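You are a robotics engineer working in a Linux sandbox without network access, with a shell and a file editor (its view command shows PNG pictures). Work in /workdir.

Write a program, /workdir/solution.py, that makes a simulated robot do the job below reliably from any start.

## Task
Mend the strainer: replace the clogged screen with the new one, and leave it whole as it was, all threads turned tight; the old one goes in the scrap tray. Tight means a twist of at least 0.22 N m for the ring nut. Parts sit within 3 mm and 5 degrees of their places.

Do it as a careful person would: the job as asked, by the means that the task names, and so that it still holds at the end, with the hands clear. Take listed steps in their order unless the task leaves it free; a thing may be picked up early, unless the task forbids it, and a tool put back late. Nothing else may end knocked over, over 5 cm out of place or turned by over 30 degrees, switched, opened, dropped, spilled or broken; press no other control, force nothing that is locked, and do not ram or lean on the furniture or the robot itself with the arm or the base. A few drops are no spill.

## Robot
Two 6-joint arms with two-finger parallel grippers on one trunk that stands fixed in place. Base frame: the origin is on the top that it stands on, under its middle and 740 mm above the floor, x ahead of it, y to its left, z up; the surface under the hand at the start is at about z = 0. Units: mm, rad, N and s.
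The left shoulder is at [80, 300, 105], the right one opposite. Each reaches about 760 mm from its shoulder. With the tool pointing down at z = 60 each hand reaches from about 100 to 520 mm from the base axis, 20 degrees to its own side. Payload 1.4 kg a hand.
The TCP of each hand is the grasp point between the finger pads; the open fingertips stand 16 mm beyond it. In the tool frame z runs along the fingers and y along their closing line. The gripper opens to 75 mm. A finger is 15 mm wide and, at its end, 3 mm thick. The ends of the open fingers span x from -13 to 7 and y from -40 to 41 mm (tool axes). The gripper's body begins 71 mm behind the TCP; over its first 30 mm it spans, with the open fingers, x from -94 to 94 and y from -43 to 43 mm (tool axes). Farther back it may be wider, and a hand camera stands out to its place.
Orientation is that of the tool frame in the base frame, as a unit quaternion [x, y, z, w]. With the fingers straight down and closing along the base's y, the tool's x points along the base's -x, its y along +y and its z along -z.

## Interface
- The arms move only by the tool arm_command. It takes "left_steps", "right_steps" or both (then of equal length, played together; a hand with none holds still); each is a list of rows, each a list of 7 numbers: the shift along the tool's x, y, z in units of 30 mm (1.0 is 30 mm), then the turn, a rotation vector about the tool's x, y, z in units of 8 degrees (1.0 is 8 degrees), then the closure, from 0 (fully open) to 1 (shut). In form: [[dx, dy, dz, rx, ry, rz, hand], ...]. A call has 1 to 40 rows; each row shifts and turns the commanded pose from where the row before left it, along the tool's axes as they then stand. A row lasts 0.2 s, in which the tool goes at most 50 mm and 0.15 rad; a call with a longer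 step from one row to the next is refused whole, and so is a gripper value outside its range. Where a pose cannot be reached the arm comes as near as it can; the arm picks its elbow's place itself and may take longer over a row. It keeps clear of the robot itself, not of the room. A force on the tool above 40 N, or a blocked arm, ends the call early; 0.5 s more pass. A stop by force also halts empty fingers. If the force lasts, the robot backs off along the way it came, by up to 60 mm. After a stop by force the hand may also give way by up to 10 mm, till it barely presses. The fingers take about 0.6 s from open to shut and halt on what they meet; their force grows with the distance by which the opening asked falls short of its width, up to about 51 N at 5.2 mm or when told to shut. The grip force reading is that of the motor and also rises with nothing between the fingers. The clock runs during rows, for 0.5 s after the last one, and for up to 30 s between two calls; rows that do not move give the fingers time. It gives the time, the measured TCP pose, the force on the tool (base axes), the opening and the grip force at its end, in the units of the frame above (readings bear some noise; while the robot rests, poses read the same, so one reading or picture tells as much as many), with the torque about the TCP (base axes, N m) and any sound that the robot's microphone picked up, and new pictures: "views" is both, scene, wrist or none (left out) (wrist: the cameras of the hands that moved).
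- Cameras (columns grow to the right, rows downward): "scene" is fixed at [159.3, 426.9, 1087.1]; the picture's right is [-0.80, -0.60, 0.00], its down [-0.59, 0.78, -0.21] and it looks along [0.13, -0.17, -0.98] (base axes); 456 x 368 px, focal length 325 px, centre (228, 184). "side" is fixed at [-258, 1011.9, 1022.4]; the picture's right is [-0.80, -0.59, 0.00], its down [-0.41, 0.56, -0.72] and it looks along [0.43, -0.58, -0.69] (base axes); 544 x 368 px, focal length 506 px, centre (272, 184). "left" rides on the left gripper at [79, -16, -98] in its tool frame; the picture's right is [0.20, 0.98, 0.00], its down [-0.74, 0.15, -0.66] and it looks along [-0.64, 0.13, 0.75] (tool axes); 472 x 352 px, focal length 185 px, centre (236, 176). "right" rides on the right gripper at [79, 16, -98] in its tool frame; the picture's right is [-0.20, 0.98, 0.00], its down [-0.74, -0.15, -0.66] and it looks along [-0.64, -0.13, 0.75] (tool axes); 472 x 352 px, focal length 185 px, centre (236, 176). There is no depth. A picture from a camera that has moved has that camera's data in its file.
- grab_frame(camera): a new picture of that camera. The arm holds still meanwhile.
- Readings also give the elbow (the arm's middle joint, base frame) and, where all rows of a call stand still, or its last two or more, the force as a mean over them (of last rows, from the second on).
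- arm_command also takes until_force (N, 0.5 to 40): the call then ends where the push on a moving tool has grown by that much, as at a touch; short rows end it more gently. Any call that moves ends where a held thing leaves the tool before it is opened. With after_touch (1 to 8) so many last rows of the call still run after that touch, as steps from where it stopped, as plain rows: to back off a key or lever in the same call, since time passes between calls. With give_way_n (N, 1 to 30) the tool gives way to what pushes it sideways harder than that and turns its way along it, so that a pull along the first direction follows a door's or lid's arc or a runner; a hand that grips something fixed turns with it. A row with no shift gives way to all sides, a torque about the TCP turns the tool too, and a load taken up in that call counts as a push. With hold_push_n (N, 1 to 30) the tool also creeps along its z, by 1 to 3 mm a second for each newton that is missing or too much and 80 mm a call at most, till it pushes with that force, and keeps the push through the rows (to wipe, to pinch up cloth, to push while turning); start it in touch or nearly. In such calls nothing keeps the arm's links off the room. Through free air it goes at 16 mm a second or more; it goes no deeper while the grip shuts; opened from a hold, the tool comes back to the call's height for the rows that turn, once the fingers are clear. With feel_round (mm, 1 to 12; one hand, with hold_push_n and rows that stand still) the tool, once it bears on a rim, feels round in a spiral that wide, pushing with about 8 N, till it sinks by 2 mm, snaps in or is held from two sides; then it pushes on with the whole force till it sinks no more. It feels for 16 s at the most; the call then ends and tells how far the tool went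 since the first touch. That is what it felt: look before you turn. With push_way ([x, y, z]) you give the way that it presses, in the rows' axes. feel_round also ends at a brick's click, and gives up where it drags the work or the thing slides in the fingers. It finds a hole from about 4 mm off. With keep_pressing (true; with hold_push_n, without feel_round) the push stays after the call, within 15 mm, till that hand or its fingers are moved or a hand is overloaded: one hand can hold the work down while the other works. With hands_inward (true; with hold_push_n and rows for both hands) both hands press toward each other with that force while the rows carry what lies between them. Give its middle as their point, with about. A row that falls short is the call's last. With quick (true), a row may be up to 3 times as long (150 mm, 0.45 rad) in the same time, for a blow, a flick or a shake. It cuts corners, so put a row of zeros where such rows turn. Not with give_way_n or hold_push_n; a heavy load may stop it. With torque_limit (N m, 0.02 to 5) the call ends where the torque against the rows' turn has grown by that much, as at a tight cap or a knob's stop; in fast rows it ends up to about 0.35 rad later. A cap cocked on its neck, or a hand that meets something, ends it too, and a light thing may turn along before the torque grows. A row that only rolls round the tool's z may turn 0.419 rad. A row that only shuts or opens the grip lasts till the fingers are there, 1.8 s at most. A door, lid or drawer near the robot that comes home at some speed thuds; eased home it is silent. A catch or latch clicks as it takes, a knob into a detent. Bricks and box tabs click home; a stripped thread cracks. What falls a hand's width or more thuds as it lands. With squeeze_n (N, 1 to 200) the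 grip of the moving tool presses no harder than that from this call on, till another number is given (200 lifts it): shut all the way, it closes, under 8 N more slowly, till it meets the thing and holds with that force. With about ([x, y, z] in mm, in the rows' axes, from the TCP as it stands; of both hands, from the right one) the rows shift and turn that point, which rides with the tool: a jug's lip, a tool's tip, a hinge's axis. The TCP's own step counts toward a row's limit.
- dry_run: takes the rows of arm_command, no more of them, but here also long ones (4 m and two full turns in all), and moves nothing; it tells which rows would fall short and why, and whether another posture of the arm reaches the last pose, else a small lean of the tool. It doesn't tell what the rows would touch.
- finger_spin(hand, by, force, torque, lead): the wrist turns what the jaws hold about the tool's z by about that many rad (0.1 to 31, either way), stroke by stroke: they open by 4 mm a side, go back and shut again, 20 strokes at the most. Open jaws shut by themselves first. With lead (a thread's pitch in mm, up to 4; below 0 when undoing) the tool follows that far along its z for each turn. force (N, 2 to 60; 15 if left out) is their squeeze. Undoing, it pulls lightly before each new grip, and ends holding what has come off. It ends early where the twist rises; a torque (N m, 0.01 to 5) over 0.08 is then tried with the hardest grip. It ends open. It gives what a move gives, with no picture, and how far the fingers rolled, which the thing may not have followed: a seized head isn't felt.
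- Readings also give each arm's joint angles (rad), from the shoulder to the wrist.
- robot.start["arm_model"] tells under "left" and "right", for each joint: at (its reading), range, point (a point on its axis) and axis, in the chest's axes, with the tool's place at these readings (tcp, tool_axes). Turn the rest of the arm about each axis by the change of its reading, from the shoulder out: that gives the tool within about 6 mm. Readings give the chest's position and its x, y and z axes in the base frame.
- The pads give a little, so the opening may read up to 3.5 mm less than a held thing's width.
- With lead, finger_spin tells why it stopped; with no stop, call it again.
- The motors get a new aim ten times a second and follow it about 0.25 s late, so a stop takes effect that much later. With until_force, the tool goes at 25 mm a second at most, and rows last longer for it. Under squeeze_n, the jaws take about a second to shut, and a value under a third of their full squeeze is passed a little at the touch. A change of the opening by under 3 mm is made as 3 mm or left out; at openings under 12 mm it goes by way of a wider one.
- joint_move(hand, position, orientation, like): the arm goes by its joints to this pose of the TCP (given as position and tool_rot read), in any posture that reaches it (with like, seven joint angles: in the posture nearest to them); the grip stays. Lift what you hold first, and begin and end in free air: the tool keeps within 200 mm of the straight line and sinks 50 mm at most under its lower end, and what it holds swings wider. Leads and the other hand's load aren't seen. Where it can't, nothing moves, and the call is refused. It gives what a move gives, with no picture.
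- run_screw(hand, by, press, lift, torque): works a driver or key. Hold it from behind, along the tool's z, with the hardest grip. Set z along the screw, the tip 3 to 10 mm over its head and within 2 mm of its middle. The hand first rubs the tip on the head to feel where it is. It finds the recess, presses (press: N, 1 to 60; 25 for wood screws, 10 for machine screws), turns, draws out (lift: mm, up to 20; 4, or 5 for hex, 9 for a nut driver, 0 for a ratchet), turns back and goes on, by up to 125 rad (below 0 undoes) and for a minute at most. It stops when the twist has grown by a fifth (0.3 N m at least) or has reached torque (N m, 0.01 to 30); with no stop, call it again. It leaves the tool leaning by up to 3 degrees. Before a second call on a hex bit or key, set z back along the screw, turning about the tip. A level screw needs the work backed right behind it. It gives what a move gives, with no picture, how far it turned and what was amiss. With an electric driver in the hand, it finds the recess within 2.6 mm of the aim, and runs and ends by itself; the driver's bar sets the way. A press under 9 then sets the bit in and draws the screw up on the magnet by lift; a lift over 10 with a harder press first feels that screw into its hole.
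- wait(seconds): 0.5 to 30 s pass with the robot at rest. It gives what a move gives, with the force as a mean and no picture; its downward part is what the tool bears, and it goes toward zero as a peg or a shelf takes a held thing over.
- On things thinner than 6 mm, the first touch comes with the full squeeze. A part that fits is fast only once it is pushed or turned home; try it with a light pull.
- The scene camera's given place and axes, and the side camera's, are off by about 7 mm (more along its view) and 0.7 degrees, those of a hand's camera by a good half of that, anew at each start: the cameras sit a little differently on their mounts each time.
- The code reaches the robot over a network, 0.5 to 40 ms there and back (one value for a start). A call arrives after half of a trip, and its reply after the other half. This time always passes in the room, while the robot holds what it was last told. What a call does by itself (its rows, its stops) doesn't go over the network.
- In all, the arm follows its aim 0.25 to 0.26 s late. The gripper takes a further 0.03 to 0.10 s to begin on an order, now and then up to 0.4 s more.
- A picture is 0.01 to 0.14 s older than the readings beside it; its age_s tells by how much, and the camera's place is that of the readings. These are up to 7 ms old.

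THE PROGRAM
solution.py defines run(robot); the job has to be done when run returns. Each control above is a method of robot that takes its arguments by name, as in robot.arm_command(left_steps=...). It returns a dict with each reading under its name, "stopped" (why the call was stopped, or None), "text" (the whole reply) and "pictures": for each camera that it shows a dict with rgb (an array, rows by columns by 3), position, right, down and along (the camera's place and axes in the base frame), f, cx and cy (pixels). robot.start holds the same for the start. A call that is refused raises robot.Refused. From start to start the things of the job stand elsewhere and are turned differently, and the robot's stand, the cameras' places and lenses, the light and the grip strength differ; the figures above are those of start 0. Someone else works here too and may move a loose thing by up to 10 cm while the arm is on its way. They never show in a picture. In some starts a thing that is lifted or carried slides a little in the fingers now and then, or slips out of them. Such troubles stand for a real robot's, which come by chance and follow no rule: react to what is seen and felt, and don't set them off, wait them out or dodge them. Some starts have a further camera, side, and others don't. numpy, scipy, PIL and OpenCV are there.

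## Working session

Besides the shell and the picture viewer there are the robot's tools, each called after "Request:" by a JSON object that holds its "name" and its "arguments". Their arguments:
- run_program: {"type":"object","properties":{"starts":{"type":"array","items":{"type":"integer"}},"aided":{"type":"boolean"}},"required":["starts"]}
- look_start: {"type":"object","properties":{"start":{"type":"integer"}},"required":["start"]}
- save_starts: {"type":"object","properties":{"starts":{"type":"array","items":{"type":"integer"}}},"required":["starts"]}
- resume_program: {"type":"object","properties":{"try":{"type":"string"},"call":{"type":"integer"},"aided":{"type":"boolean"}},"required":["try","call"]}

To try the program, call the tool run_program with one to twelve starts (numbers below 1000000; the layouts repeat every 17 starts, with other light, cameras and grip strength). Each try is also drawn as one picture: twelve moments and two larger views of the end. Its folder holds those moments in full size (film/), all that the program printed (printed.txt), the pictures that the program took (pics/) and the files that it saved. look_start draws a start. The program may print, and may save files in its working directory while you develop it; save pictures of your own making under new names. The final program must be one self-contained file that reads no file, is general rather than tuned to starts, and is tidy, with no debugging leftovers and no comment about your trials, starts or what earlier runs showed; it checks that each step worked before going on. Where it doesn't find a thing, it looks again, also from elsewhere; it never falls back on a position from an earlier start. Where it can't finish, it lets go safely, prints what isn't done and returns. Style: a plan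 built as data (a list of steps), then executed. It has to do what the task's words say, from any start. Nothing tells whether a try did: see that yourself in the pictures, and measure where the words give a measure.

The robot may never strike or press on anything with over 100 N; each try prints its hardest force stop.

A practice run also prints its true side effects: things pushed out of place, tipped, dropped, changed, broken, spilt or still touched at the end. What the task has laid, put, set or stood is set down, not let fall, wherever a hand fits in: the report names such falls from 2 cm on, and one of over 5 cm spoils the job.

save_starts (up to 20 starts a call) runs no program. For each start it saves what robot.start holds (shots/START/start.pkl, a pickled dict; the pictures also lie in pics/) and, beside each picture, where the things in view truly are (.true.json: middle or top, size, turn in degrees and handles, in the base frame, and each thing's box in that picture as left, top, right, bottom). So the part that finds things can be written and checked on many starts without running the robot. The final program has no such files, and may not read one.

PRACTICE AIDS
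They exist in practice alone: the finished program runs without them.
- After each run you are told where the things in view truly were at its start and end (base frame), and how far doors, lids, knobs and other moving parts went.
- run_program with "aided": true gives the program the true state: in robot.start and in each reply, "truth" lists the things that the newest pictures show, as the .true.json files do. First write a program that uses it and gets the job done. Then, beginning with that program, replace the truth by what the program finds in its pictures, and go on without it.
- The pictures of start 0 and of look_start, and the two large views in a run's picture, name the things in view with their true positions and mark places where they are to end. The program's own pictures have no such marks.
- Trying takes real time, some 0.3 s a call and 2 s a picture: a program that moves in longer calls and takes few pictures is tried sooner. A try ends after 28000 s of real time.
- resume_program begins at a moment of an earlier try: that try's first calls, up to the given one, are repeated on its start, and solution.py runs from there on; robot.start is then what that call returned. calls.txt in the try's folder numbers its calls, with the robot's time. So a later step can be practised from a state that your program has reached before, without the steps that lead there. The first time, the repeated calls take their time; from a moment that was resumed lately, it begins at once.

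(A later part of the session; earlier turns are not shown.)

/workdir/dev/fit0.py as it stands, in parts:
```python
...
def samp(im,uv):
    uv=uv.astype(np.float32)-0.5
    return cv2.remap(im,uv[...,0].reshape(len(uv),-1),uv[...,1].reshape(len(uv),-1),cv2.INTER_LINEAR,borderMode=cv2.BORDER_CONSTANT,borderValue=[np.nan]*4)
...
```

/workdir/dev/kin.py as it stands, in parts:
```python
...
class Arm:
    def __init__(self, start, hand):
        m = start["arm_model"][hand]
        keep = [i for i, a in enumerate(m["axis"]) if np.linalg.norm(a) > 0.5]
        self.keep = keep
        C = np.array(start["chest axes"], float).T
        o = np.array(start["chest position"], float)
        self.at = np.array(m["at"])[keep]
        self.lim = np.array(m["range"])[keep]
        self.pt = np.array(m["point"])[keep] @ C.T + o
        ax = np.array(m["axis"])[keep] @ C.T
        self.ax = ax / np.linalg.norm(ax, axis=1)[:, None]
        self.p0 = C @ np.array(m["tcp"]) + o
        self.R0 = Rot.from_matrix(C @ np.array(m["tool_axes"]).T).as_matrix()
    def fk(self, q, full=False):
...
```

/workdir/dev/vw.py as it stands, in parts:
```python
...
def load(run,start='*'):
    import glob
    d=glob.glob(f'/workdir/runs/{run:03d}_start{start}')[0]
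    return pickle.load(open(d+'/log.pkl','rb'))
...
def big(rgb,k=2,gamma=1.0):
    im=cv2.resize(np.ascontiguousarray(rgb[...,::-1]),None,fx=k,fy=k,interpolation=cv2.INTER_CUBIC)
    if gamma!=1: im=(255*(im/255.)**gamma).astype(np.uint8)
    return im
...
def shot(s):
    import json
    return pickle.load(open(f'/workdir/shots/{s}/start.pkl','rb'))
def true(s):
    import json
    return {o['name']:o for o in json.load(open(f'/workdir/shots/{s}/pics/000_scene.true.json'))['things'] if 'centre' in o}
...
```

View /workdir/view/a.png

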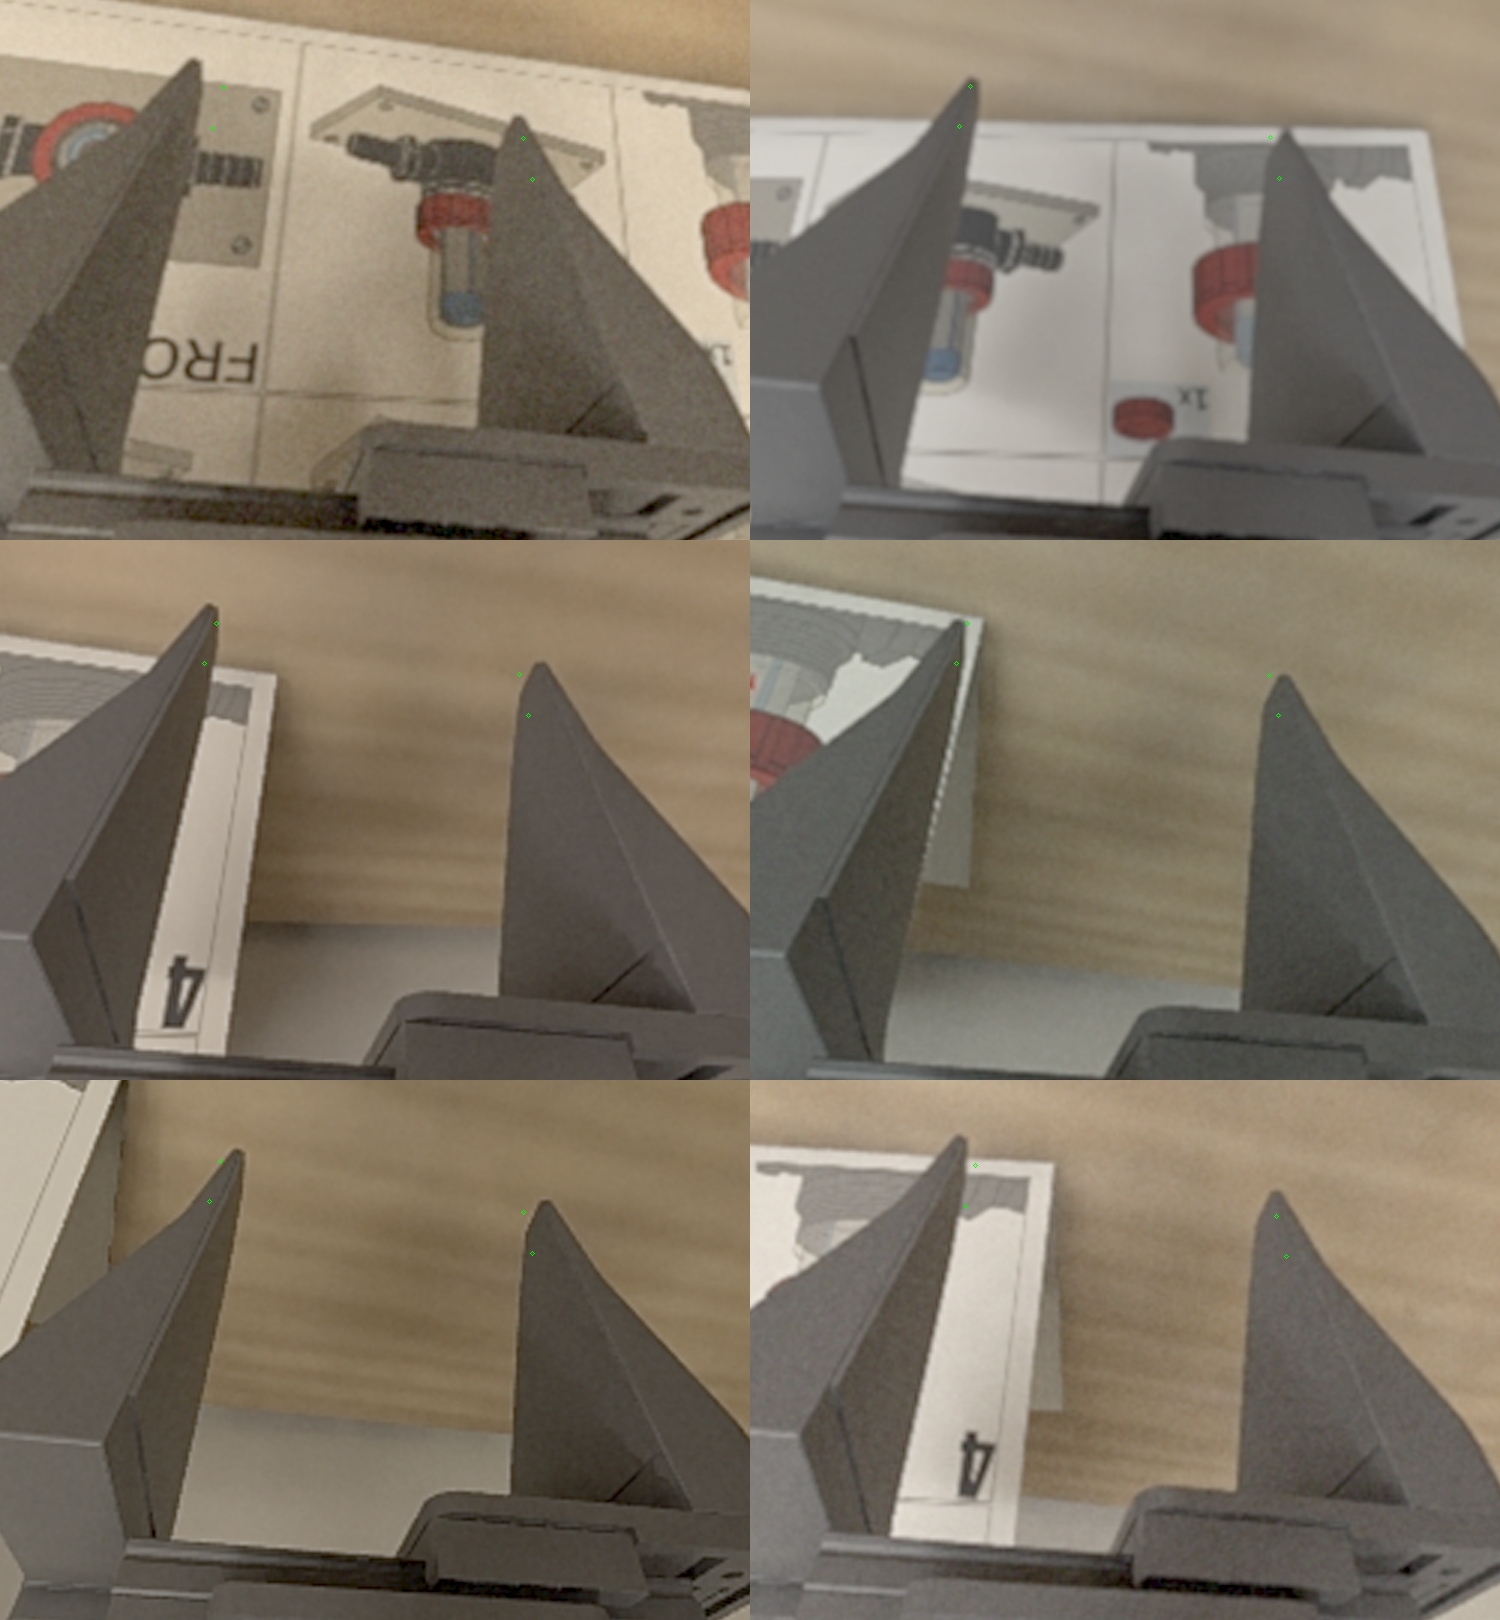

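```bash
cd /workdir/dev; cat > fing.py <<'EOF'
from fit0 import *
np.set_printoptions(suppress=True,linewidth=200,precision=2)
CP=np.array([79.,-16,-98]); 
Rs=[]
for s in range(17):
    d=shot(s); p=d['pictures']['left']; R=Rot.from_quat(d['left_tool_rot']).as_matrix(); Rs.append(R.T@np.c_[p['right'],p['down'],p['along']])
CR=Rot.from_matrix(Rs).mean().as_matrix()
st,log=load(3,2)
rel=[]
for tag,cp,cR,r in log:
    if tag=='view':
        p=r['pictures']['left']; R=Rot.from_quat(r['left_tool_rot']).as_matrix(); rel.append(np.r_[R.T@(p['position']-r['left_position']),np.degrees(Rot.from_matrix(CR.T@R.T@np.c_[p['right'],p['down'],p['along']]).as_rotvec())])
if __name__=='__main__': print('rel mean/std',np.mean(rel,0),np.std(rel,0))
def contour(s):
    st,log=load(3,s); ims=[r['pictures']['left']['rgb'][...,0].astype(np.float32) for tag,cp,cR,r in log if tag=='view']
    m=np.percentile(ims,60,axis=0).astype(np.float32); return m
if __name__=='__main__':
    m=contour(5); im=cv2.resize(m,None,fx=4,fy=4,interpolation=cv2.INTER_CUBIC)[480:1000,400:1400].clip(0,255).astype(np.uint8)
    im=cv2.cvtColor(im,cv2.COLOR_GRAY2BGR)
    for x in range(100,350,10): cv2.line(im,(x*4-400,0),(x*4-400,8 if x%50 else 20),(0,0,255))
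    for y in range(120,250,10): cv2.line(im,(0,y*4-480),(8 if y%50 else 20,y*4-480),(0,0,255))
    st,log=load(2); P=[r['pictures']['left']['rgb'] for tag,cp,cR,r in log if tag=='grip' and r.get('pictures')]
    row=np.hstack([big(P[3][130:352,40:410],1.35,0.5),big(P[1][130:352,40:410],1.35,0.5)])
    cv2.imwrite('/workdir/view/a.png',np.vstack([im,cv2.resize(row,(1000,row.shape[0]))]))
EOF
python3 fing.py
```

```text
rel mean/std [ 78.81 -15.56 -98.1    0.08  -0.06  -0.05] [0.54 0.38 0.14 0.06 0.07 0.05]
```

View /workdir/view/a.png

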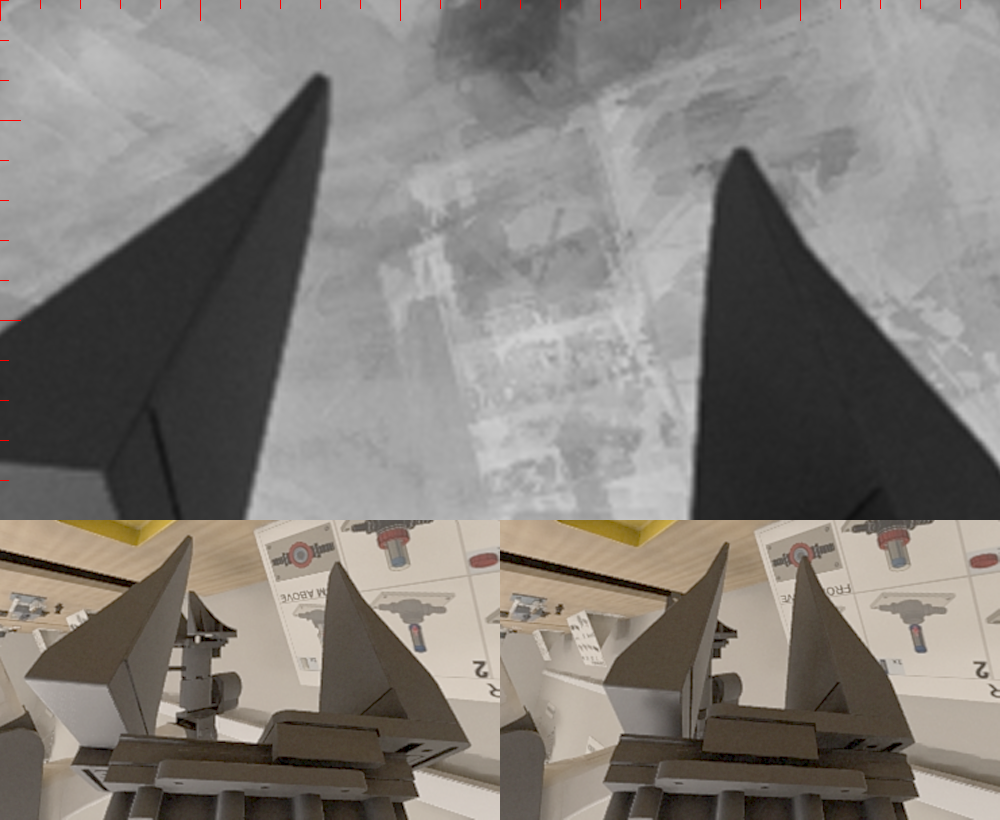

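```bash
cd /workdir/dev; cat > fing2.py <<'EOF'
from fing import *
m=contour(5)
pic=dict(f=184.8,cx=236,cy=176)
def edge(F,u,n,reach):
    s=np.arange(-reach-1,reach+1.01,0.25); T=np.c_[-n[:,1],n[:,0]]
    C=sum(samp(F,(u+k*T)[:,None]+s[None,:,None]*n[:,None]) for k in (-.7,0,.7))/3
    g=C[:,8:]-C[:,:-8]; j=g.argmax(1); w=np.maximum(0,g-0.6*g.max(1)[:,None])*(np.abs(np.arange(g.shape[1])-j[:,None])<7)
    return u+n*((w*s[4:-4]).sum(1)/(w.sum(1)+1e-9))[:,None],g.max(1)
# straight silhouette pieces: (side, inner?, from, to)
segs=[(-1,1,(182,150),(171,207)),(-1,0,(176.5,142),(163,157)),(-1,0,(156,163.5),(125,186)),(1,1,(279,170),(274.5,225)),(1,0,(289,161),(300,179)),(1,0,(305,186),(330,213))]
L=[]
for side,inner,a,b in segs:
    a,b=np.array(a,float),np.array(b,float); d=(b-a)/np.linalg.norm(b-a); n=np.array([d[1],-d[0]])*(1 if (side<0)==bool(inner) else -1)
    u=a+np.linspace(0,1,15)[:,None]*(b-a); e,g=edge(m,u,np.tile(n,(15,1)),3)
    off=(e-u)@n; k=np.polyfit(np.linspace(0,1,15),off,1); print(side,inner,n,np.abs(off-np.polyval(k,np.linspace(0,1,15))).max())
    L.append([a+n*k[1],b+n*(k[0]+k[1])])
Y=[(37.5,37.5),(40.5,43),(44,57),(37.5,37.5),(40.5,42.5),(43.5,54)]
def lift(c):
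    out=[]
    for (side,*_),l,y in zip(segs,L,Y):
        d=np.c_[(np.array(l)-[236,176])/184.8,[1,1]]@CR.T; out.append(c+d*((side*np.array(y)-c[1])/d[:,1])[:,None])
    return np.array(out)
def fitmount(F,S,gap=75):
    sg=np.array([(1 if (a<0)==bool(b) else -1) for a,b,_,_ in segs]); S=S.copy(); S[:,:,1]+=np.sign(S[:,:,1])*(gap-75)/2
    w=np.linspace(0,1,8)[None,:,None]; X=(S[:,:1]*(1-w)+S[:,1:]*w).reshape(-1,3); c=CP.copy()
    for reach in (12,7,3,2):
        e=pr(CR,c,pic,S.reshape(-1,3)).reshape(-1,2,2); d=e[:,1]-e[:,0]; d/=np.linalg.norm(d,axis=1)[:,None]; n=np.repeat(np.c_[d[:,1],-d[:,0]]*sg[:,None],8,0)
        u,g=edge(np.log(F+10),pr(CR,c,pic,X),n,reach)
        if reach<4: u,g=edge(F,pr(CR,c,pic,X),n,reach)
        r=least_squares(lambda x:np.r_[((pr(CR,x,pic,X)-u)*n).sum(1),(x-CP)/20],c,loss='cauchy',f_scale=reach/5); c=r.x
    return c,r.fun[:-3]
c5=CP.copy()
for it in range(3):
    S=lift(c5); ms=[]
    for s in range(17):
        d=shot(s); c,res=fitmount(d['pictures']['left']['rgb'][...,0].astype(np.float32),S,d['left_finger_gap']); ms.append(np.r_[c-CP,np.median(np.abs(res)),res.std()])
    ms=np.array(ms); c5=c5-ms[:,:3].mean(0)
print(ms.T,ms.std(0),c5-CP); print(repr(S.round(1)))
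st,log=load(2)
for tag,cp,cR,r in log:
    if r.get('pictures',{}).get('left') and 'left_finger_gap' in r and r['left_finger_gap']>20:
        c,res=fitmount(r['pictures']['left']['rgb'][...,0].astype(np.float32),S,r['left_finger_gap']); print(r['left_finger_gap'],c-CP,res.reshape(6,8).mean(1))
print(CR.round(4),Rot.from_matrix(CR).as_quat())
EOF
python3 fing2.py
```

```text
-1 1 [0.98 0.19] 0.4524049839225736
-1 0 [-0.74 -0.67] 0.11566567391161275
-1 0 [-0.59 -0.81] 0.10323603217739086
1 1 [-1.   -0.08] 0.32067241949722247
1 0 [ 0.85 -0.52] 0.15638762416919327
1 0 [ 0.73 -0.68] 0.06601144664935732
[[-0.3   3.25 -1.9   1.53  1.79 -0.01  2.47 -0.88  2.23  2.53  2.43 -3.77 -0.37 -6.74 -2.24 -0.87  0.9 ]
 [ 4.4  -1.97 -0.08  0.36 -5.07  1.35 -1.6  -0.44 -3.29  2.15 -2.04  0.11 -0.18  1.62  0.11  0.28  4.25]
 [-0.08  0.8   4.12  5.34 -2.81 -2.09 -2.93 -0.04 -5.08  0.23  1.02  2.77 -1.19  6.65 -3.42  0.95 -4.34]
 [ 0.23  0.15  0.17  0.16  0.18  0.1   0.13  0.1   0.09  0.2   0.22  0.28  0.1   0.19  0.21  0.18  0.16]
 [ 0.69  0.53  0.24  0.25  0.41  0.25  0.49  0.58  0.2   0.45  0.67  0.43  0.22  0.56  0.49  0.37  0.41]] [2.55 2.35 3.24 0.05 0.15] [ 0.03  1.33 -1.92]
array([[[ -1.4, -37.5,  13.9],
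        [-25.3, -37.5, -19.7]],

       [[  9.7, -40.5,   6.6],
        [ 11.2, -43. , -13.6]],

       [[ 12.9, -44. , -22.2],
        [  3.3, -57. , -31.9]],

       [[ -5.7,  37.5,  14.9],
        [-31.6,  37.5, -19.3]],

       [[  7.4,  40.5,  10.6],
        [  9.1,  42.5, -10.7]],

       [[  9.9,  43.5, -17.7],
        [  7.6,  54. , -35.4]]])
75.1 [-1.81 -0.06  4.21] [-0.21  0.12 -0.25  0.4   0.05  0.13]
75.1 [-1.78 -0.06  4.11] [-0.18  0.15 -0.26  0.33 -0.17  0.18]
75.1 [-1.86 -0.05  4.33] [-0.27  0.04 -0.22  0.29  0.01  0.16]
75.1 [-1.77 -0.08  4.01] [-0.12  0.14 -0.23  0.12 -0.05  0.17]
75.1 [-1.84 -0.1   3.99] [-0.34  0.08 -0.19  0.2   0.03  0.15]
75.1 [-1.85 -0.04  4.38] [-0.23  0.12 -0.25  0.27 -0.06  0.32]
75.1 [-1.71 -0.11  3.66] [-0.02  0.07 -0.09  0.19 -0.04  0.11]
75.1 [-1.8  -0.06  4.24] [ 0.18  0.05 -0.22  0.32 -0.02  0.14]
56.0 [-2.57  0.17  5.94] [ 0.07 -0.24 -0.42  0.07 -0.07 -0.03]
38.0 [-3.6   0.59  6.96] [ 0.24 -0.15  0.14  0.2   0.09  0.01]
75.1 [-1.8  -0.07  4.29] [ 0.26  0.06 -0.45  0.32 -0.02  0.13]
[[ 0.2  -0.74 -0.64]
 [ 0.98  0.15  0.13]
 [-0.   -0.66  0.75]] [-0.27 -0.22  0.59  0.73]
```

```bash
cd /workdir/dev; cat > core.py <<'EOF'
import cv2
import numpy as np
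from scipy.optimize import least_squares
from scipy.spatial.transform import Rotation

UP = np.array([0.0, 0.0, 1.0])
PLATE = np.array([85.0, 47.5, 6.0])     # half length, half width, thickness
NUT_R, NUT_H, NUT_TOP = 28.5, 20.0, 72.0

# Straight pieces of the open fingers' outline as the left camera sees them (tool frame).
FINGER_EDGES = np.array([
    [[-1.4, -37.5, 13.9], [-25.3, -37.5, -19.7]], [[11.2, -43.0, -13.6], [9.7, -40.5, 6.6]],
    [[3.3, -57.0, -31.9], [12.9, -44.0, -22.2]], [[-31.6, 37.5, -19.3], [-5.7, 37.5, 14.9]],
    [[7.4, 40.5, 10.6], [9.1, 42.5, -10.7]], [[9.9, 43.5, -17.7], [7.6, 54.0, -35.4]]])


# ---------------------------------------------------------------- geometry

def turn(v):
    """Rotation matrices for rotation vectors."""
    return Rotation.from_rotvec(v).as_matrix()


def turn_between(a, b):
    """Rotation vector, in outer axes, that takes orientation b to a."""
    return Rotation.from_matrix(a @ np.swapaxes(b, -1, -2)).as_rotvec()


def unit(v):
    return v / (np.linalg.norm(v, axis=-1, keepdims=True) + 1e-12)


def apply(R, v):
    return np.einsum("...ij,...j->...i", R, v)


def tool_axes(heading, lean, roll=0.0):
    """Tool pointing down, leaning outward along the heading, then rolled about the vertical."""
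    return turn(UP * (heading + roll)) @ turn([0, -lean, 0]) @ np.diag([-1.0, 1.0, -1.0])


class Chain:
    """The arm's nominal kinematics."""

    def __init__(self, start, side):
        m = start["arm_model"][side]
        self.used = [i for i, a in enumerate(m["axis"]) if np.linalg.norm(a) > 0.5]
        chest, origin = np.array(start["chest axes"], float).T, np.array(start["chest position"], float)
        self.at, self.limits = np.array(m["at"])[self.used], np.array(m["range"])[self.used]
        self.points = np.array(m["point"])[self.used] @ chest.T + origin
        self.axes = unit(np.array(m["axis"])[self.used] @ chest.T)
        self.tcp = chest @ m["tcp"] + origin
        self.tool = Rotation.from_matrix(chest @ np.array(m["tool_axes"]).T).as_matrix()
        self.base = self.points[0] * [1, 1, 0]

    def forward(self, q):
        """TCP, tool axes, joint points and joint axes for one posture or a stack of them."""
        steps = turn(((q - self.at)[..., None] * self.axes).reshape(-1, 3)).reshape(q.shape + (3, 3))
        R, t, points, axes = np.eye(3), np.zeros(q.shape[:-1] + (3,)), [], []
        for i, (point, axis) in enumerate(zip(self.points, self.axes)):
            points.append(R @ point + t)
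            R = R @ steps[..., i, :, :]
            t = points[-1] - R @ point
            axes.append(R @ axis)
        return R @ self.tcp + t, R @ self.tool, np.stack(points, -2), np.stack(axes, -2)

    def inverse(self, p, R, q=None):
        """Joint angles for a pose, and their least distance from the limits (below 0: out of reach)."""
        if q is None:
            d = p - self.base
            q = self.at.copy()
            q[0] += np.arctan2(d[1], d[0]) * self.axes[0, 2]
        for _ in range(40):
            tcp, tool, points, axes = self.forward(q)
            miss = np.r_[p - tcp, 200 * turn_between(R, tool)]
            if np.linalg.norm(miss) < 0.05:
                return q, np.minimum(q - self.limits[:, 0], self.limits[:, 1] - q).min()
            J = np.vstack([np.cross(axes, tcp - points).T, 200 * axes.T])
            step = np.linalg.solve(J.T @ J + 4 * np.eye(6), J.T @ miss)
            q = q + step * min(1, 0.4 / np.abs(step).max())
        return q, -1.0


# ---------------------------------------------------------------- pictures

class View:
    """A picture with the pose of its camera."""

    def __init__(self, picture, R=None, t=None):
        self.picture = picture
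        self.rgb = picture["rgb"].astype(np.float32)
        self.f, self.centre = picture["f"], np.array([picture["cx"], picture["cy"]])
        given = np.c_[picture["right"], picture["down"], picture["along"]]
        self.R = Rotation.from_matrix(given).as_matrix() if R is None else R
        self.t = np.array(picture["position"], float) if t is None else t

    def project(self, X, nudge=None):
        """Pixels of points; nudge turns (per 200 mm) and shifts the camera first."""
        R, t = self.nudged(nudge) if nudge is not None else (self.R, self.t)
        Y = (X - t) @ R
        return self.centre + self.f * Y[..., :2] / np.maximum(Y[..., 2:], 1.0)

    def nudged(self, nudge):
        return turn(nudge[:3] / 200) @ self.R, self.t + nudge[3:]

    def rays(self, uv):
        xy = (np.asarray(uv, float) - self.centre) / self.f
        return np.concatenate([xy, np.ones_like(xy[..., :1])], -1) @ self.R.T

    def at_height(self, uv, z):
        d = self.rays(uv)
        return self.t + d * (z - self.t[2]) / np.minimum(d[..., 2:], -1e-3)

    def normals(self, X, tangent):
        """Pixels of outline points and their outward normals; tangents run anticlockwise as seen."""
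        uv = self.project(X)
        d = unit(self.project(X + tangent) - uv)
        return uv, np.c_[-d[:, 1], d[:, 0]]


def sample(image, uv):
    """Bilinear samples at an (n, m, 2) array of pixel places; NaN outside the picture."""
    uv = (uv - 0.5).astype(np.float32)
    return cv2.remap(image, uv[..., 0], uv[..., 1], cv2.INTER_LINEAR,
                     borderMode=cv2.BORDER_CONSTANT, borderValue=[np.nan] * 4)


def warmth(c):
    return (c[..., 0] - c[..., 2]) / (c.sum(-1) + 20)


def redness(c):
    return (c[..., 0] - c[..., 1]) / (c.sum(-1) + 20)


# Each kind of outline: a mix of colours that falls across it, and a test of the colours inside and outside.
OUTLINES = {
    "plate": ((-0.2, 0, 1.0), lambda a, b: (warmth(b) - warmth(a) > 0.025) & (a[..., 2] > 1.08 * b[..., 2]) & (a.sum(-1) > 170) & (b.sum(-1) > 110)),
    "red": ((1.0, -1.0, 0), lambda a, b: (redness(a) > 0.15) & (redness(a) - redness(b) > 0.08)),
    "blue": ((-1.0, 0, 1.0), lambda a, b: (warmth(a) < -0.06) & (warmth(b) - warmth(a) > 0.08)),
    "dark": ((-1.0, 0, 0), lambda a, b: b[..., 0] > 1.4 * a[..., 0] + 5),
}


def find_edges(view, kind, uv, normal, reach, gap=3.0):
    """Search along the normals for the outline; gives its places and which of them were found."""
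    mix, test = OUTLINES[kind]
    pad = int(gap * 4)
    s = np.arange(-reach * 4 - pad, reach * 4 + pad + 1) / 4
    along = np.c_[-normal[:, 1], normal[:, 0]]
    colours = sum(sample(view.rgb, (uv + k * along)[:, None] + s[:, None] * normal[:, None]) for k in (-1, 0, 1)) / 3
    level = colours @ np.array(mix, np.float32)
    fall = np.nan_to_num(level[:, pad - 4:-pad - 4] - level[:, pad + 4:4 - pad])
    s = s[pad:-pad]
    score = fall * test(colours[:, :-2 * pad], colours[:, 2 * pad:]) * (1 - 0.3 * (s / reach) ** 2)
    best = score.argmax(1)
    rows = np.arange(len(uv))
    peak = fall[rows, best]
    weight = np.maximum(0, fall - 0.6 * peak[:, None]) * (np.abs(s - s[best, None]) < 1.7)
    found = (score[rows, best] > 4) & (best > 1) & (best < len(s) - 2) & (peak > 0.9 * (fall * (weight > 0)).max(1))
    offset = (weight * s).sum(1) / (weight.sum(1) + 1e-9)
    return uv + offset[:, None] * normal, found


def fit_outline(view, outline, pixels, x, prior, reaches):
    """Fit parameters x so that an outline meets the edges in the picture.

    outline(x) gives (kind, key, pixels, normals, weight) groups, pixels(x, key) a group's pixels for
    other parameters, prior(x) further residuals. Gives x, its information matrix, and the count
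    and share of the points that agree, by kind.
    """
    for reach in reaches:
        groups = []
        for kind, key, uv, normal, weight in outline(x):
            if len(uv):
                seen = np.isfinite(sample(view.rgb, uv[:, None] + np.array([-4, 4])[:, None] * normal[:, None])).all((1, 2))
                edge, found = find_edges(view, kind, uv, normal, reach)
                groups.append((kind, key, edge, normal, weight * found, seen))

        def misses(y):
            return [((pixels(y, key) - edge) * normal).sum(1) for _, key, edge, normal, _, _ in groups]

        weights = np.concatenate([g[4] for g in groups] + [[]])
        for _ in range(4):
            miss = np.concatenate(misses(x) + [[]])
            w = weights / np.sqrt(1 + (miss / (0.25 * reach)) ** 2) / max(1.0, reach / 3)
            total = lambda y: np.r_[w * np.concatenate(misses(y) + [[]]), prior(y)]
            r = total(x)
            J = np.array([(total(x + 0.01 * e) - r) / 0.01 for e in np.eye(len(x))]).T
            x = x - np.linalg.solve(J.T @ J, J.T @ r)
    agree = {}
    for (kind, _, _, _, weight, seen), miss in zip(groups, misses(x)):
        agree[kind] = agree.get(kind, 0) + np.array([((weight > 0) & (np.abs(miss) < 1.0)).sum(), seen.sum()])
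    return x, J[:len(w)].T @ J[:len(w)], {k: (n, n / max(m, 1)) for k, (n, m) in agree.items()}


def band_outline(eye, centre, axis, radius, low, high, count=60):
    """Outline points and tangents of a short cylinder, relative to its centre, as seen from eye."""
    if (eye - centre) @ axis < 0:
        axis, low, high = -axis, -high, -low
    e1 = unit(np.cross(axis, np.cross(eye - centre, axis)) + 1e-9)
    e2 = np.cross(axis, e1)
    a = (np.arange(count) + 0.5) * 2 * np.pi / count
    out = np.outer(np.cos(a), e1) + np.outer(np.sin(a), e2)
    facing = out @ (eye - centre) > radius
    return out * radius + np.outer(np.where(facing, low, high), axis), np.cross(axis, out), facing


def hidden(X, eye, centre, axis, radius, low, high):
    """Which points lie behind a cylinder."""
    d = unit(eye - X)
    P = X + np.arange(3, 200, 3.0)[:, None, None] * d - centre
    h = P @ axis
    return ((h > low) & (h < high) & ((P ** 2).sum(-1) - h ** 2 < radius ** 2)).any(0)


def plate_outline(centre, yaw):
    along, across = turn(UP * yaw)[:, :2].T
    points, tangents = [], []
    for out, a, b in [(along, *PLATE[:2]), (-along, *PLATE[:2]), (across, *PLATE[1::-1]), (-across, *PLATE[1::-1])]:
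        s = np.linspace(4 - b, b - 4, int(b / 2.2))
        points.append(centre + out * a + np.outer(s, np.cross(UP, out)) + UP * PLATE[2])
        tangents.append(np.tile(np.cross(UP, out), (len(s), 1)))
    return np.vstack(points), np.vstack(tangents)


def fit_camera(view, centre, yaw, height, nut_top, covariance, reaches, start=None):
    """How the camera must be nudged to see the strainer where the picture has it."""
    whiten = np.linalg.inv(np.linalg.cholesky(covariance))
    X, T = plate_outline(centre, yaw)
    pipe = turn(UP * yaw)[:, 0]

    def outline(x):
        seen = View(view.picture, *view.nudged(x))
        free = ~(hidden(X, seen.t, centre, UP, 31, 0, min(height, 80)) | hidden(X, seen.t, centre, UP, 23, 0, height)
                 | hidden(X, seen.t, centre + UP * 27, pipe, 12, -84, 84) | hidden(X, seen.t, centre + UP * 27, pipe, 19, -52, 52))
        groups = [("plate", X[free], *seen.normals(X[free], T[free]), 1.0)]
        if nut_top:
            P, tangent, _ = band_outline(seen.t, centre + UP * nut_top, UP, NUT_R, -NUT_H, 0)
            P = P + centre + UP * nut_top
            free = ~hidden(P, seen.t, centre, UP, 23, nut_top, 131)
            groups.append(("red", P[free], *seen.normals(P[free], tangent[free]), 0.7))
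        return groups

    x = np.zeros(6) if start is None else start
    return fit_outline(view, outline, lambda y, P: view.project(P, y), x, lambda y: whiten @ y, reaches)


def fit_mount(view, side, gap):
    """The camera's place in the tool frame, from the outline of the open fingers."""
    edges = FINGER_EDGES if side == "left" else FINGER_EDGES[:, ::-1] * [1, -1, 1]
    edges = edges + np.sign(edges) * [0, (gap - 75) / 2, 0]
    share = np.linspace(0, 1, 8)[:, None]
    X = (edges[:, :1] * (1 - share) + edges[:, 1:] * share).reshape(-1, 3)
    T = np.repeat(unit(edges[:, 0] - edges[:, 1]), 8, 0)
    pixels = lambda y, _: view.project(X - y)
    outline = lambda y: [("dark", None, *view.normals(X - y, T), 1.0)]
    x, _, agree = fit_outline(view, outline, pixels, np.zeros(3), lambda y: y / 8, (13, 7, 3, 2))
    return view.t + x, agree["dark"][1]


# ---------------------------------------------------------------- calibration

class Calibration:
    """Where the tool truly is for given readings, learnt from views of the strainer."""

    # joint zeros, joint gains, sag under gravity (degrees); base turn and shift; camera turn and shift
    SPREAD = np.r_[[3.0] * 6, 1.5, 0.5, 0.5, 1.0, 0.5, 0.3, 0.5, 0.5, 0.5, 0.8, 0.8, 1.0, 15, 15, 6, [0.5] * 3, [0.5] * 3]
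    SCATTER = np.diag(np.r_[[0.6] * 3, [0.4] * 3] ** 2)

    def __init__(self, chain, mount_R, mount_t):
        self.chain, self.mount_R, self.mount_t = chain, mount_R, mount_t
        self.x = np.zeros(len(self.SPREAD))
        self.covariance = np.eye(len(self.x))
        self.views = []
        self.local = None

    def modelled(self, x, q, p, R):
        x = x * self.SPREAD
        tcp, tool, points, _ = self.chain.forward(q)
        reach = np.linalg.norm((points - self.chain.base)[..., :2], axis=-1)
        sag = (np.linalg.norm((tcp - self.chain.base)[..., :2], axis=-1)[..., None] - reach) / 100
        slip = x[:6] + x[6:12] * (q - self.chain.at) + sag * np.r_[0, x[12:15], 0, 0]
        true_tcp, true_tool, _, _ = self.chain.forward(q + np.radians(slip))
        base = turn(np.radians(x[15:18]))
        p = (p + true_tcp - tcp - self.chain.base) @ base.T + self.chain.base + x[18:21]
        return p, base @ true_tool @ np.swapaxes(tool, -1, -2) @ R

    def mount(self, x=None):
        x = (self.x if x is None else x) * self.SPREAD
        return turn(np.radians(x[21:24])) @ self.mount_R, self.mount_t + x[24:27]

    def camera(self, x, q, p, R):
        p, R = self.modelled(x, q, p, R)
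        mount_R, mount_t = self.mount(x)
        return R @ mount_R, p + R @ mount_t

    def true_pose(self, q, p, R):
        p, R = self.modelled(self.x, q, p, R)
        if self.local is not None:
            near, shift, twist = self.local
            share = np.exp(-np.sum((q - near) ** 2) / 0.6 ** 2)
            p, R = p + share * shift, turn(share * twist) @ R
        return p, R

    def doubt(self, q, p, R):
        """Covariance of the nudge that the camera may need in this posture."""
        R0, t0 = self.camera(self.x, q, p, R)
        moved = [self.camera(self.x + 0.01 * e, q, p, R) for e in np.eye(len(self.x))]
        J = np.array([np.r_[200 * turn_between(Ri, R0), ti - t0] / 0.01 for Ri, ti in moved]).T
        return J @ self.covariance @ J.T + 4 * self.SCATTER

    def learn(self, q, p, R, camera_R, camera_t, information):
        # the tool's own scatter is about its TCP, not about the camera
        lever = np.eye(6)
        lever[3:, :3] = np.cross(R @ self.mount_t, np.eye(3)) / 200
        scatter = lever @ self.SCATTER @ lever.T
        noise = np.linalg.inv(information + 1e-4 * np.eye(6)) + scatter
        self.views.append((q, p, R, camera_R, camera_t, np.linalg.inv(np.linalg.cholesky(noise))))
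        qs, ps, Rs, seen_R, seen_t, whiten = (np.array(v) for v in zip(*self.views))

        def misses(x):
            Rc, tc = self.camera(x, qs, ps, Rs)
            return np.c_[200 * turn_between(seen_R, Rc), seen_t - tc]

        for _ in range(3):
            w = 1 / np.sqrt(1 + (apply(whiten, misses(self.x)) ** 2).sum(1) / 25)
            w = np.maximum(w, 0.5) if len(self.views) < 4 else w
            total = lambda x: np.r_[(w[:, None] * apply(whiten, misses(x))).ravel(), x]
            r = total(self.x)
            J = np.array([(total(self.x + 0.001 * e) - r) / 0.001 for e in np.eye(len(self.x))]).T
            self.covariance = np.linalg.inv(J.T @ J)
            self.x = self.x - self.covariance @ J.T @ r
        left = np.linalg.solve(lever, scatter @ np.linalg.solve(noise, misses(self.x)[-1]))
        self.local = q, left[3:], left[:3] / 200
EOF
cat > t_cal.py <<'EOF'
import sys,time; sys.path.insert(0,'/workdir/dev')
from core import *
import vw
np.set_printoptions(suppress=True,linewidth=200,precision=2)
def reading(r,ch,side='left'):
    return np.array(r[side+'_joint angles'])[ch.used],np.array(r[side+'_position'],float),Rotation.from_quat(r[side+'_tool_rot']).as_matrix()
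MR=Rotation.from_quat([-0.2667,-0.2184,0.5940,0.7268]).as_matrix()
for s in [2,4,5,9,7,8]:
    st,log=vw.load(3,s); ch=Chain(st,'left'); o=vw.true(s)['ring nut']; c=np.array([*o['centre'][:2],0.]); yaw=np.radians(o['yaw'])
    V=[r for tag,_,_,r in log if tag=='view']
    rel=[(reading(r,ch)[2].T@View(r['pictures']['left']).R) for r in V]; MR=Rotation.from_matrix(rel).mean().as_matrix()
    ms=[fit_mount(View(r['pictures']['left'],MR,np.array([79.,-16,-98])),'left',r['left_finger_gap']) for r in V[:4]]
    cal=Calibration(ch,MR,np.median([m[0] for m in ms],0)); print(s,cal.mount_t,np.std([m[0] for m in ms],0),[round(m[1],2) for m in ms])
    t0=time.time(); inn=[]
    for i,r in enumerate(V):
        q,p,R=reading(r,ch); tp,tR=cal.true_pose(q,p,R); mR,mt=cal.mount(); v=View(r['pictures']['left'],tR@mR,tp+tR@mt)
        start=None
        if i==0:
            m=(redness(v.rgb)>0.2); m[200:]=0; n,lab,stt,cen=cv2.connectedComponentsWithStats(m.astype(np.uint8)); u=v.project(c+UP*62)
            k=1+np.argmin(np.linalg.norm(cen[1:]-u,axis=1)+1e3*(stt[1:,4]<150)); a=unit(v.rays(cen[k])); b=unit(c+UP*60-v.t); start=np.r_[200*np.cross(a,b),0,0,0]
        x,info,ag=fit_camera(v,c,yaw,131,72,cal.doubt(q,p,R)*4,(14,9,5,3,2) if i==0 else (8,4,2),start)
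        Rc,tc=v.nudged(x); cal.learn(q,p,R,Rc,tc,info)
        E=turn(x[:3]/200); cc=c+UP*70; d=E@(cc-v.t)+tc-cc
        inn.append(np.r_[np.degrees(x[:3]/200),d])
        if s in (2,9): print('  ',i,{k:(int(a),round(float(b),2)) for k,(a,b) in ag.items()},inn[-1])
    print('  rms innov',np.sqrt((np.array(inn[3:])**2).mean(0)),'t',round(time.time()-t0,1)); print('  ',cal.x*cal.SPREAD)
EOF
python3 t_cal.py
```

```text
2 [ 77.07 -15.99 -93.96] [0.02 0.   0.08] [np.float64(0.9), np.float64(0.96), np.float64(0.94), np.float64(0.94)]
   0 {'plate': (83, 0.95), 'red': (39, 0.97)} [  6.67   0.05  -0.92  13.24  24.53 -14.3 ]
   1 {'plate': (78, 0.99), 'red': (38, 1.0)} [ 0.27 -0.   -0.2  -0.33 -1.46  0.08]
   2 {'plate': (72, 1.0), 'red': (38, 1.0)} [ 0.18  0.11 -0.01 -0.22 -0.2  -0.01]
   3 {'plate': (68, 1.0), 'red': (36, 0.95)} [-0.16 -0.33  0.1   1.06  0.48  0.06]
   4 {'plate': (69, 1.0), 'red': (35, 0.97)} [-0.31 -0.33  0.11  0.4  -0.4  -0.11]
   5 {'plate': (78, 1.01), 'red': (35, 0.97)} [-0.09 -0.13 -0.33  0.01  0.86  0.1 ]
   6 {'plate': (73, 1.01), 'red': (36, 1.0)} [-0.64 -0.25 -0.26 -0.27  0.39 -0.04]
   7 {'plate': (59, 0.98), 'red': (31, 0.91)} [-0.51 -0.5  -0.04 -0.02  1.21 -0.21]
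   8 {'plate': (69, 1.0), 'red': (35, 0.92)} [ 0.07 -0.08  0.09  0.48  0.3  -0.25]
   9 {'plate': (74, 0.99), 'red': (32, 0.84)} [ 0.16  0.01  0.06 -0.37  0.55 -1.05]
   10 {'plate': (75, 0.87), 'red': (32, 0.89)} [ 0.45 -0.56 -0.67 -1.05 -0.42 -1.33]
   11 {'plate': (63, 0.79), 'red': (35, 0.97)} [ 0.05 -0.71 -0.63 -1.66 -0.18 -0.23]
   12 {'plate': (83, 0.97), 'red': (9, 0.23)} [-0.33 -0.17 -0.59 -3.62 -2.3  -0.71]
   13 {'plate': (66, 1.02), 'red': (28, 0.74)} [-0.38  0.57 -0.11  0.58  0.65  0.5 ]
   14 {'plate': (81, 0.91), 'red': (34, 0.85)} [-0.09  0.25 -0.11 -1.32 -0.53  0.89]
   15 {'plate': (80, 0.99), 'red': (28, 0.74)} [ 0.07  0.14  0.    0.09 -0.12 -0.13]
  rms innov [0.32 0.37 0.33 1.27 0.85 0.6 ] t 0.7
   [ 1.63  2.36  0.26  2.34  3.22 -1.06 -0.8  -0.12  0.05  0.12  0.02  0.05  0.04 -0.04  0.29  0.3  -0.69 -0.19 13.76  1.01  0.79 -0.01 -0.14  0.12 -1.16  0.11  0.02]
4 [  80.97  -20.77 -100.72] [0.05 0.02 0.14] [np.float64(0.92), np.float64(0.96), np.float64(0.94), np.float64(0.94)]
  rms innov [0.37 0.34 0.28 0.98 0.62 1.23] t 0.7
   [  0.67   2.21  -1.87  -1.92   1.88   1.77  -0.66  -0.15   0.08   0.05  -0.01  -0.04   0.09   0.05   0.13  -0.22  -0.03  -0.07 -12.86   0.07   2.18  -0.22   0.22   0.14  -0.95   0.07   0.03]
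5 [ 78.97 -14.56 -99.86] [0.06 0.02 0.12] [np.float64(0.96), np.float64(0.96), np.float64(0.94), np.float64(0.85)]
  rms innov [0.26 0.32 0.35 1.13 0.93 1.11] t 0.6
   [ 0.14  1.91 -1.13  1.08 -1.2  -0.82 -0.72 -0.11  0.24  0.04 -0.   -0.09  0.16 -0.04  0.31 -0.14  0.06 -0.04  2.21  3.1   4.34 -0.33 -0.28  0.16 -0.86  0.04  0.02]
9 [ 81.68 -13.69 -97.38] [0.01 0.03 0.28] [np.float64(0.81), np.float64(0.83), np.float64(0.94), np.float64(0.92)]
   0 {'plate': (86, 0.96), 'red': (40, 1.0)} [ -3.2    0.79   3.78   0.41 -20.9    7.04]
   1 {'plate': (69, 0.97), 'red': (40, 1.0)} [ 0.09 -0.09 -0.16 -1.32  0.4  -1.86]
   2 {'plate': (64, 1.0), 'red': (38, 1.0)} [-0.03 -0.1  -0.15 -0.42  0.62 -0.63]
   3 {'plate': (70, 0.99), 'red': (37, 0.97)} [-0.32 -0.32 -0.06 -0.1   0.36 -3.16]
   4 {'plate': (76, 1.0), 'red': (36, 1.0)} [-0.2  -0.3   0.12  0.36  1.01 -0.37]
   5 {'plate': (84, 1.0), 'red': (37, 0.97)} [-0.42 -0.3  -0.21  0.1   0.37 -0.61]
   6 {'plate': (78, 1.0), 'red': (36, 1.0)} [-0.48 -0.55 -0.19  0.06  1.41 -0.79]
   7 {'plate': (71, 1.0), 'red': (31, 0.86)} [-0.54 -0.74 -0.08 -0.5   0.66 -0.92]
   8 {'plate': (71, 1.01), 'red': (38, 1.0)} [ 0.16 -0.1   0.33  0.68  0.97 -0.2 ]
   9 {'plate': (60, 1.0), 'red': (38, 1.0)} [ 0.04 -0.03  0.22 -0.21 -0.16 -0.66]
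   10 {'plate': (50, 1.0), 'red': (35, 0.97)} [-0.09 -0.5  -0.17 -0.56 -0.63 -1.63]
   11 {'plate': (49, 0.98), 'red': (29, 0.81)} [-0.37 -0.54 -0.42 -1.28 -0.55 -2.5 ]
   12 {'plate': (68, 0.99), 'red': (10, 0.25)} [ 0.34 -0.1  -0.6  -1.76 -1.72 -1.43]
   13 {'plate': (75, 1.0), 'red': (15, 0.38)} [-0.34 -0.13  0.16  0.09  1.54  0.61]
   14 {'plate': (87, 0.97), 'red': (40, 1.0)} [-0.05  0.38  0.02 -1.6  -0.29 -0.82]
   15 {'plate': (74, 0.96), 'red': (40, 1.0)} [ 0.09  0.2  -0.01 -0.29  0.04  0.54]
  rms innov [0.31 0.38 0.26 0.81 0.91 1.38] t 0.8
   [ -0.65   2.83  -2.7   -2.58  -1.95   3.3   -0.79  -0.33   0.12  -0.1   -0.05  -0.06  -0.02   0.08   0.03   0.39  -0.25   0.06 -18.61   3.62   1.44   0.27   0.05  -0.01  -0.99   0.07   0.02]
7 [ 78.26 -16.33 -97.89] [0.01 0.02 0.05] [np.float64(1.0), np.float64(1.0), np.float64(0.98), np.float64(0.98)]
  rms innov [0.19 0.31 0.22 0.58 1.1  1.13] t 0.7
   [-0.2   2.21 -0.61  0.89 -0.96  2.66 -0.74 -0.24 -0.04 -0.12  0.01 -0.17 -0.08  0.02  0.12  0.33 -0.41  0.04  3.74  2.71  0.36 -0.15 -0.08 -0.2  -0.91  0.18 -0.  ]
8 [  81.37  -19.17 -102.96] [0.03 0.01 0.09] [np.float64(1.0), np.float64(0.98), np.float64(0.98), np.float64(0.92)]
  rms innov [0.24 0.3  0.23 0.78 0.78 1.04] t 0.7
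   [ 0.19  1.8  -1.41 -0.88 -0.58 -1.64 -0.55 -0.12  0.22 -0.29 -0.02 -0.15  0.08 -0.    0.13  0.39 -0.21 -0.02 -5.83  1.79  3.71 -0.08 -0.06 -0.07 -0.95  0.2   0.  ]
```

```bash
cd /workdir/dev
cat > hand.py <<'EOF'


# ---------------------------------------------------------------- the hand
import pickle
LOG = []
_out = open("log.txt", "w")
np.set_printoptions(suppress=True, linewidth=200, precision=1)
def log(*a):
    print(*a, file=_out, flush=True)
def truth(r, name):
    for o in r.get("truth", []):
        if o["name"] == name and "centre" in o:
            return o
def brief(r):
    return " ".join("%s%s y%s t%s" % (o["name"][:4], [int(v) for v in o["centre"]], int(o["yaw"]), o["tilt"]) for o in r.get("truth", []) if "centre" in o and o["name"] not in ("leaflet", "scrap tray"))


class Hand:
    """One arm, moved in true coordinates."""

    def __init__(self, robot, side):
        self.robot, self.side = robot, side
        self.chain = Chain(robot.start, side)
        self.reply = robot.start
        _, p, R = self.reading()
        self.aim_p, self.aim_R = p, R
        self.closure = 0.0
        view = View(robot.start["pictures"][side])
        self.calibration = Calibration(self.chain, R.T @ view.R, R.T @ (view.t - p))

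    def read(self, name):
        return self.reply[f"{self.side}_{name}"]

    def reading(self):
        return (np.array(self.read("joint angles"))[self.chain.used], np.array(self.read("position"), float),
                Rotation.from_quat(self.read("tool_rot")).as_matrix())

    def pose(self):
        return self.calibration.true_pose(*self.reading())

    def note(self, tag, reply):
        if self.side + "_position" in reply:
            self.reply = reply
        P, R = self.pose()
        q, p, r = self.reading()
        LOG.append((tag, P, R, dict(reply)))
        extra = [l for l in reply["text"].split("\n") if not l.startswith(("left_", "right_", "clock", "chest", "left joints", "right joints", "taken"))]
        log(len(LOG), tag, self.reply["clock"], "P", P, "z", np.degrees(R[:2, 2]), "lag", p - self.aim_p, "F", self.read("force"), "Tz", self.read("ft_torque")[2], "gap", self.read("finger_gap"), self.read("finger_force"), *extra, brief(reply) if reply.get("pictures") else "")
        return reply

    def aim_for(self, P, R):
        """The reading at which the tool truly has this pose, and the joints' distance from their limits."""
        p, r, q = P, R, None
        for _ in range(3):
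            q, margin = self.chain.inverse(p, r, q)
            true_p, true_R = self.calibration.true_pose(q, p, r)
            p, r = p + P - true_p, R @ true_R.T @ r
        return p, r, margin

    def send(self, p, R, step=25.0, rest=0, tag="move", **options):
        twist = Rotation.from_matrix(self.aim_R.T @ R).as_rotvec()
        n = int(np.clip(np.ceil(max(np.linalg.norm(p - self.aim_p) / step, np.linalg.norm(twist) / 0.1)), 1, 40 - rest))
        rows = [[*((self.aim_R @ turn(twist * i / n)).T @ (p - self.aim_p) / n / 30).tolist(),
                 *(twist / n / np.radians(8)).tolist(), self.closure] for i in range(n)]
        rows += [[0.0] * 6 + [self.closure]] * rest
        self.aim_p, self.aim_R = p, R
        return self.note(tag, self.robot.arm_command(**{self.side + "_steps": rows}, **options))

    def move(self, P, R, **options):
        p, r, margin = self.aim_for(np.array(P, float), R)
        if margin < 0: log("  margin", margin)
        return self.send(p, r, **options)

    def settle(self, P, R, within=0.7, tries=5):
        for _ in range(tries):
            p, r = self.pose()
            twist = turn_between(R, r)
            if np.linalg.norm(P - p) < within and np.linalg.norm(twist) < 0.012:
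                break
            self.send(self.aim_p + 0.8 * (P - p), turn(0.7 * twist) @ self.aim_R, tag="settle")

    def grip(self, closure, rows=1, **options):
        self.closure = float(closure)
        return self.note("grip", self.robot.arm_command(**{self.side + "_steps": [[0.0] * 6 + [self.closure]] * rows}, **options))

    def look(self):
        reply = self.robot.grab_frame(camera=self.side)
        self.note("look", reply)
        P, R = self.pose()
        mount_R, mount_t = self.calibration.mount()
        return View(reply["pictures"][self.side], R @ mount_R, P + R @ mount_t)

    def sight(self, centre, yaw, height=131, nut_top=72, first=False):
        view = self.look(); cal = self.calibration
        start = None
        if first:
            mount, ok = fit_mount(View(view.picture, cal.mount_R, cal.mount_t), self.side, self.read("finger_gap"))
            log("  mount", mount, ok); cal.mount_t = mount
            P, R = self.pose(); view.t = P + R @ mount
            m = redness(view.rgb) > 0.2; m[200:] = 0
            n, lab, stt, cen = cv2.connectedComponentsWithStats(m.astype(np.uint8)); u = view.project(centre + UP * 62)
            k = 1 + np.argmin(np.linalg.norm(cen[1:] - u, axis=1) + 1e3 * (stt[1:, 4] < 150))
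            start = np.r_[200 * np.cross(unit(view.rays(cen[k])), unit(centre + UP * 60 - view.t)), 0, 0, 0]
        x, info, agree = fit_camera(view, centre, yaw, height, nut_top, cal.doubt(*self.reading()) * 4, (14, 9, 5, 3, 2) if first else (8, 4, 2), start)
        before = self.pose()
        cal.learn(*self.reading(), *view.nudged(x), info)
        P, R = self.pose()
        log("  sight", {k: (int(a), round(float(b), 2)) for k, (a, b) in agree.items()}, "dP", P - before[0], "dR", np.degrees(turn_between(R, before[1])), "P", P)
        mount_R, mount_t = cal.mount()
        return View(view.picture, R @ mount_R, P + R @ mount_t)

    def spin(self, **kw):
        r = self.robot.finger_spin(hand=self.side, **kw)
        self.note("spin %s" % kw, r)
        return r

def save(robot):
    pickle.dump((dict(robot.start), LOG), open("log.pkl", "wb"))

def prelude(robot):
    H = Hand(robot, "left")
    o = truth(robot.start, "ring nut"); c = np.array([*o["centre"][:2], 0.0]); yaw = np.radians(o["yaw"])
    d = c - H.chain.base; hd = np.arctan2(d[1], d[0]); u = unit(d)
    H.move(np.array([300, 300, 195.]), tool_axes(0, 0.3))
    H.move(c - 45 * u + UP * 205, tool_axes(hd, 0.35), rest=1); H.sight(c, yaw, first=True)
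    for roll in (0.7, -0.7, 0):
        R = tool_axes(hd, 0.2, roll)
        H.move(c + R[:, 0] * [15, 15, 0] + UP * 170, R, rest=1); H.sight(c, yaw)
    return H, c, yaw, hd, u
EOF
cat > e3.py <<'EOF'
def run(robot):
    try:
        H, c, yaw, hd, u = prelude(robot)
        H.move(c + UP * 110, tool_axes(hd, 0.1), rest=1); H.sight(c, yaw)
        R = tool_axes(hd, 0)
        H.move(c + UP * 68, R); H.settle(c + UP * 68, R); H.sight(c, yaw); H.settle(c + UP * 68, R)
        for i in range(8):
            r = H.spin(by=-3.14, force=25, lead=-2)
            H.look()
            H.note("side", robot.grab_frame(camera="side"))
            if H.read("finger_gap") < 60: break
        H.grip(H.closure if H.read("finger_gap") > 60 else 1.0)
    finally:
        save(robot)
EOF
cat core.py hand.py e3.py > ../solution.py
```

```text
(no output)
```

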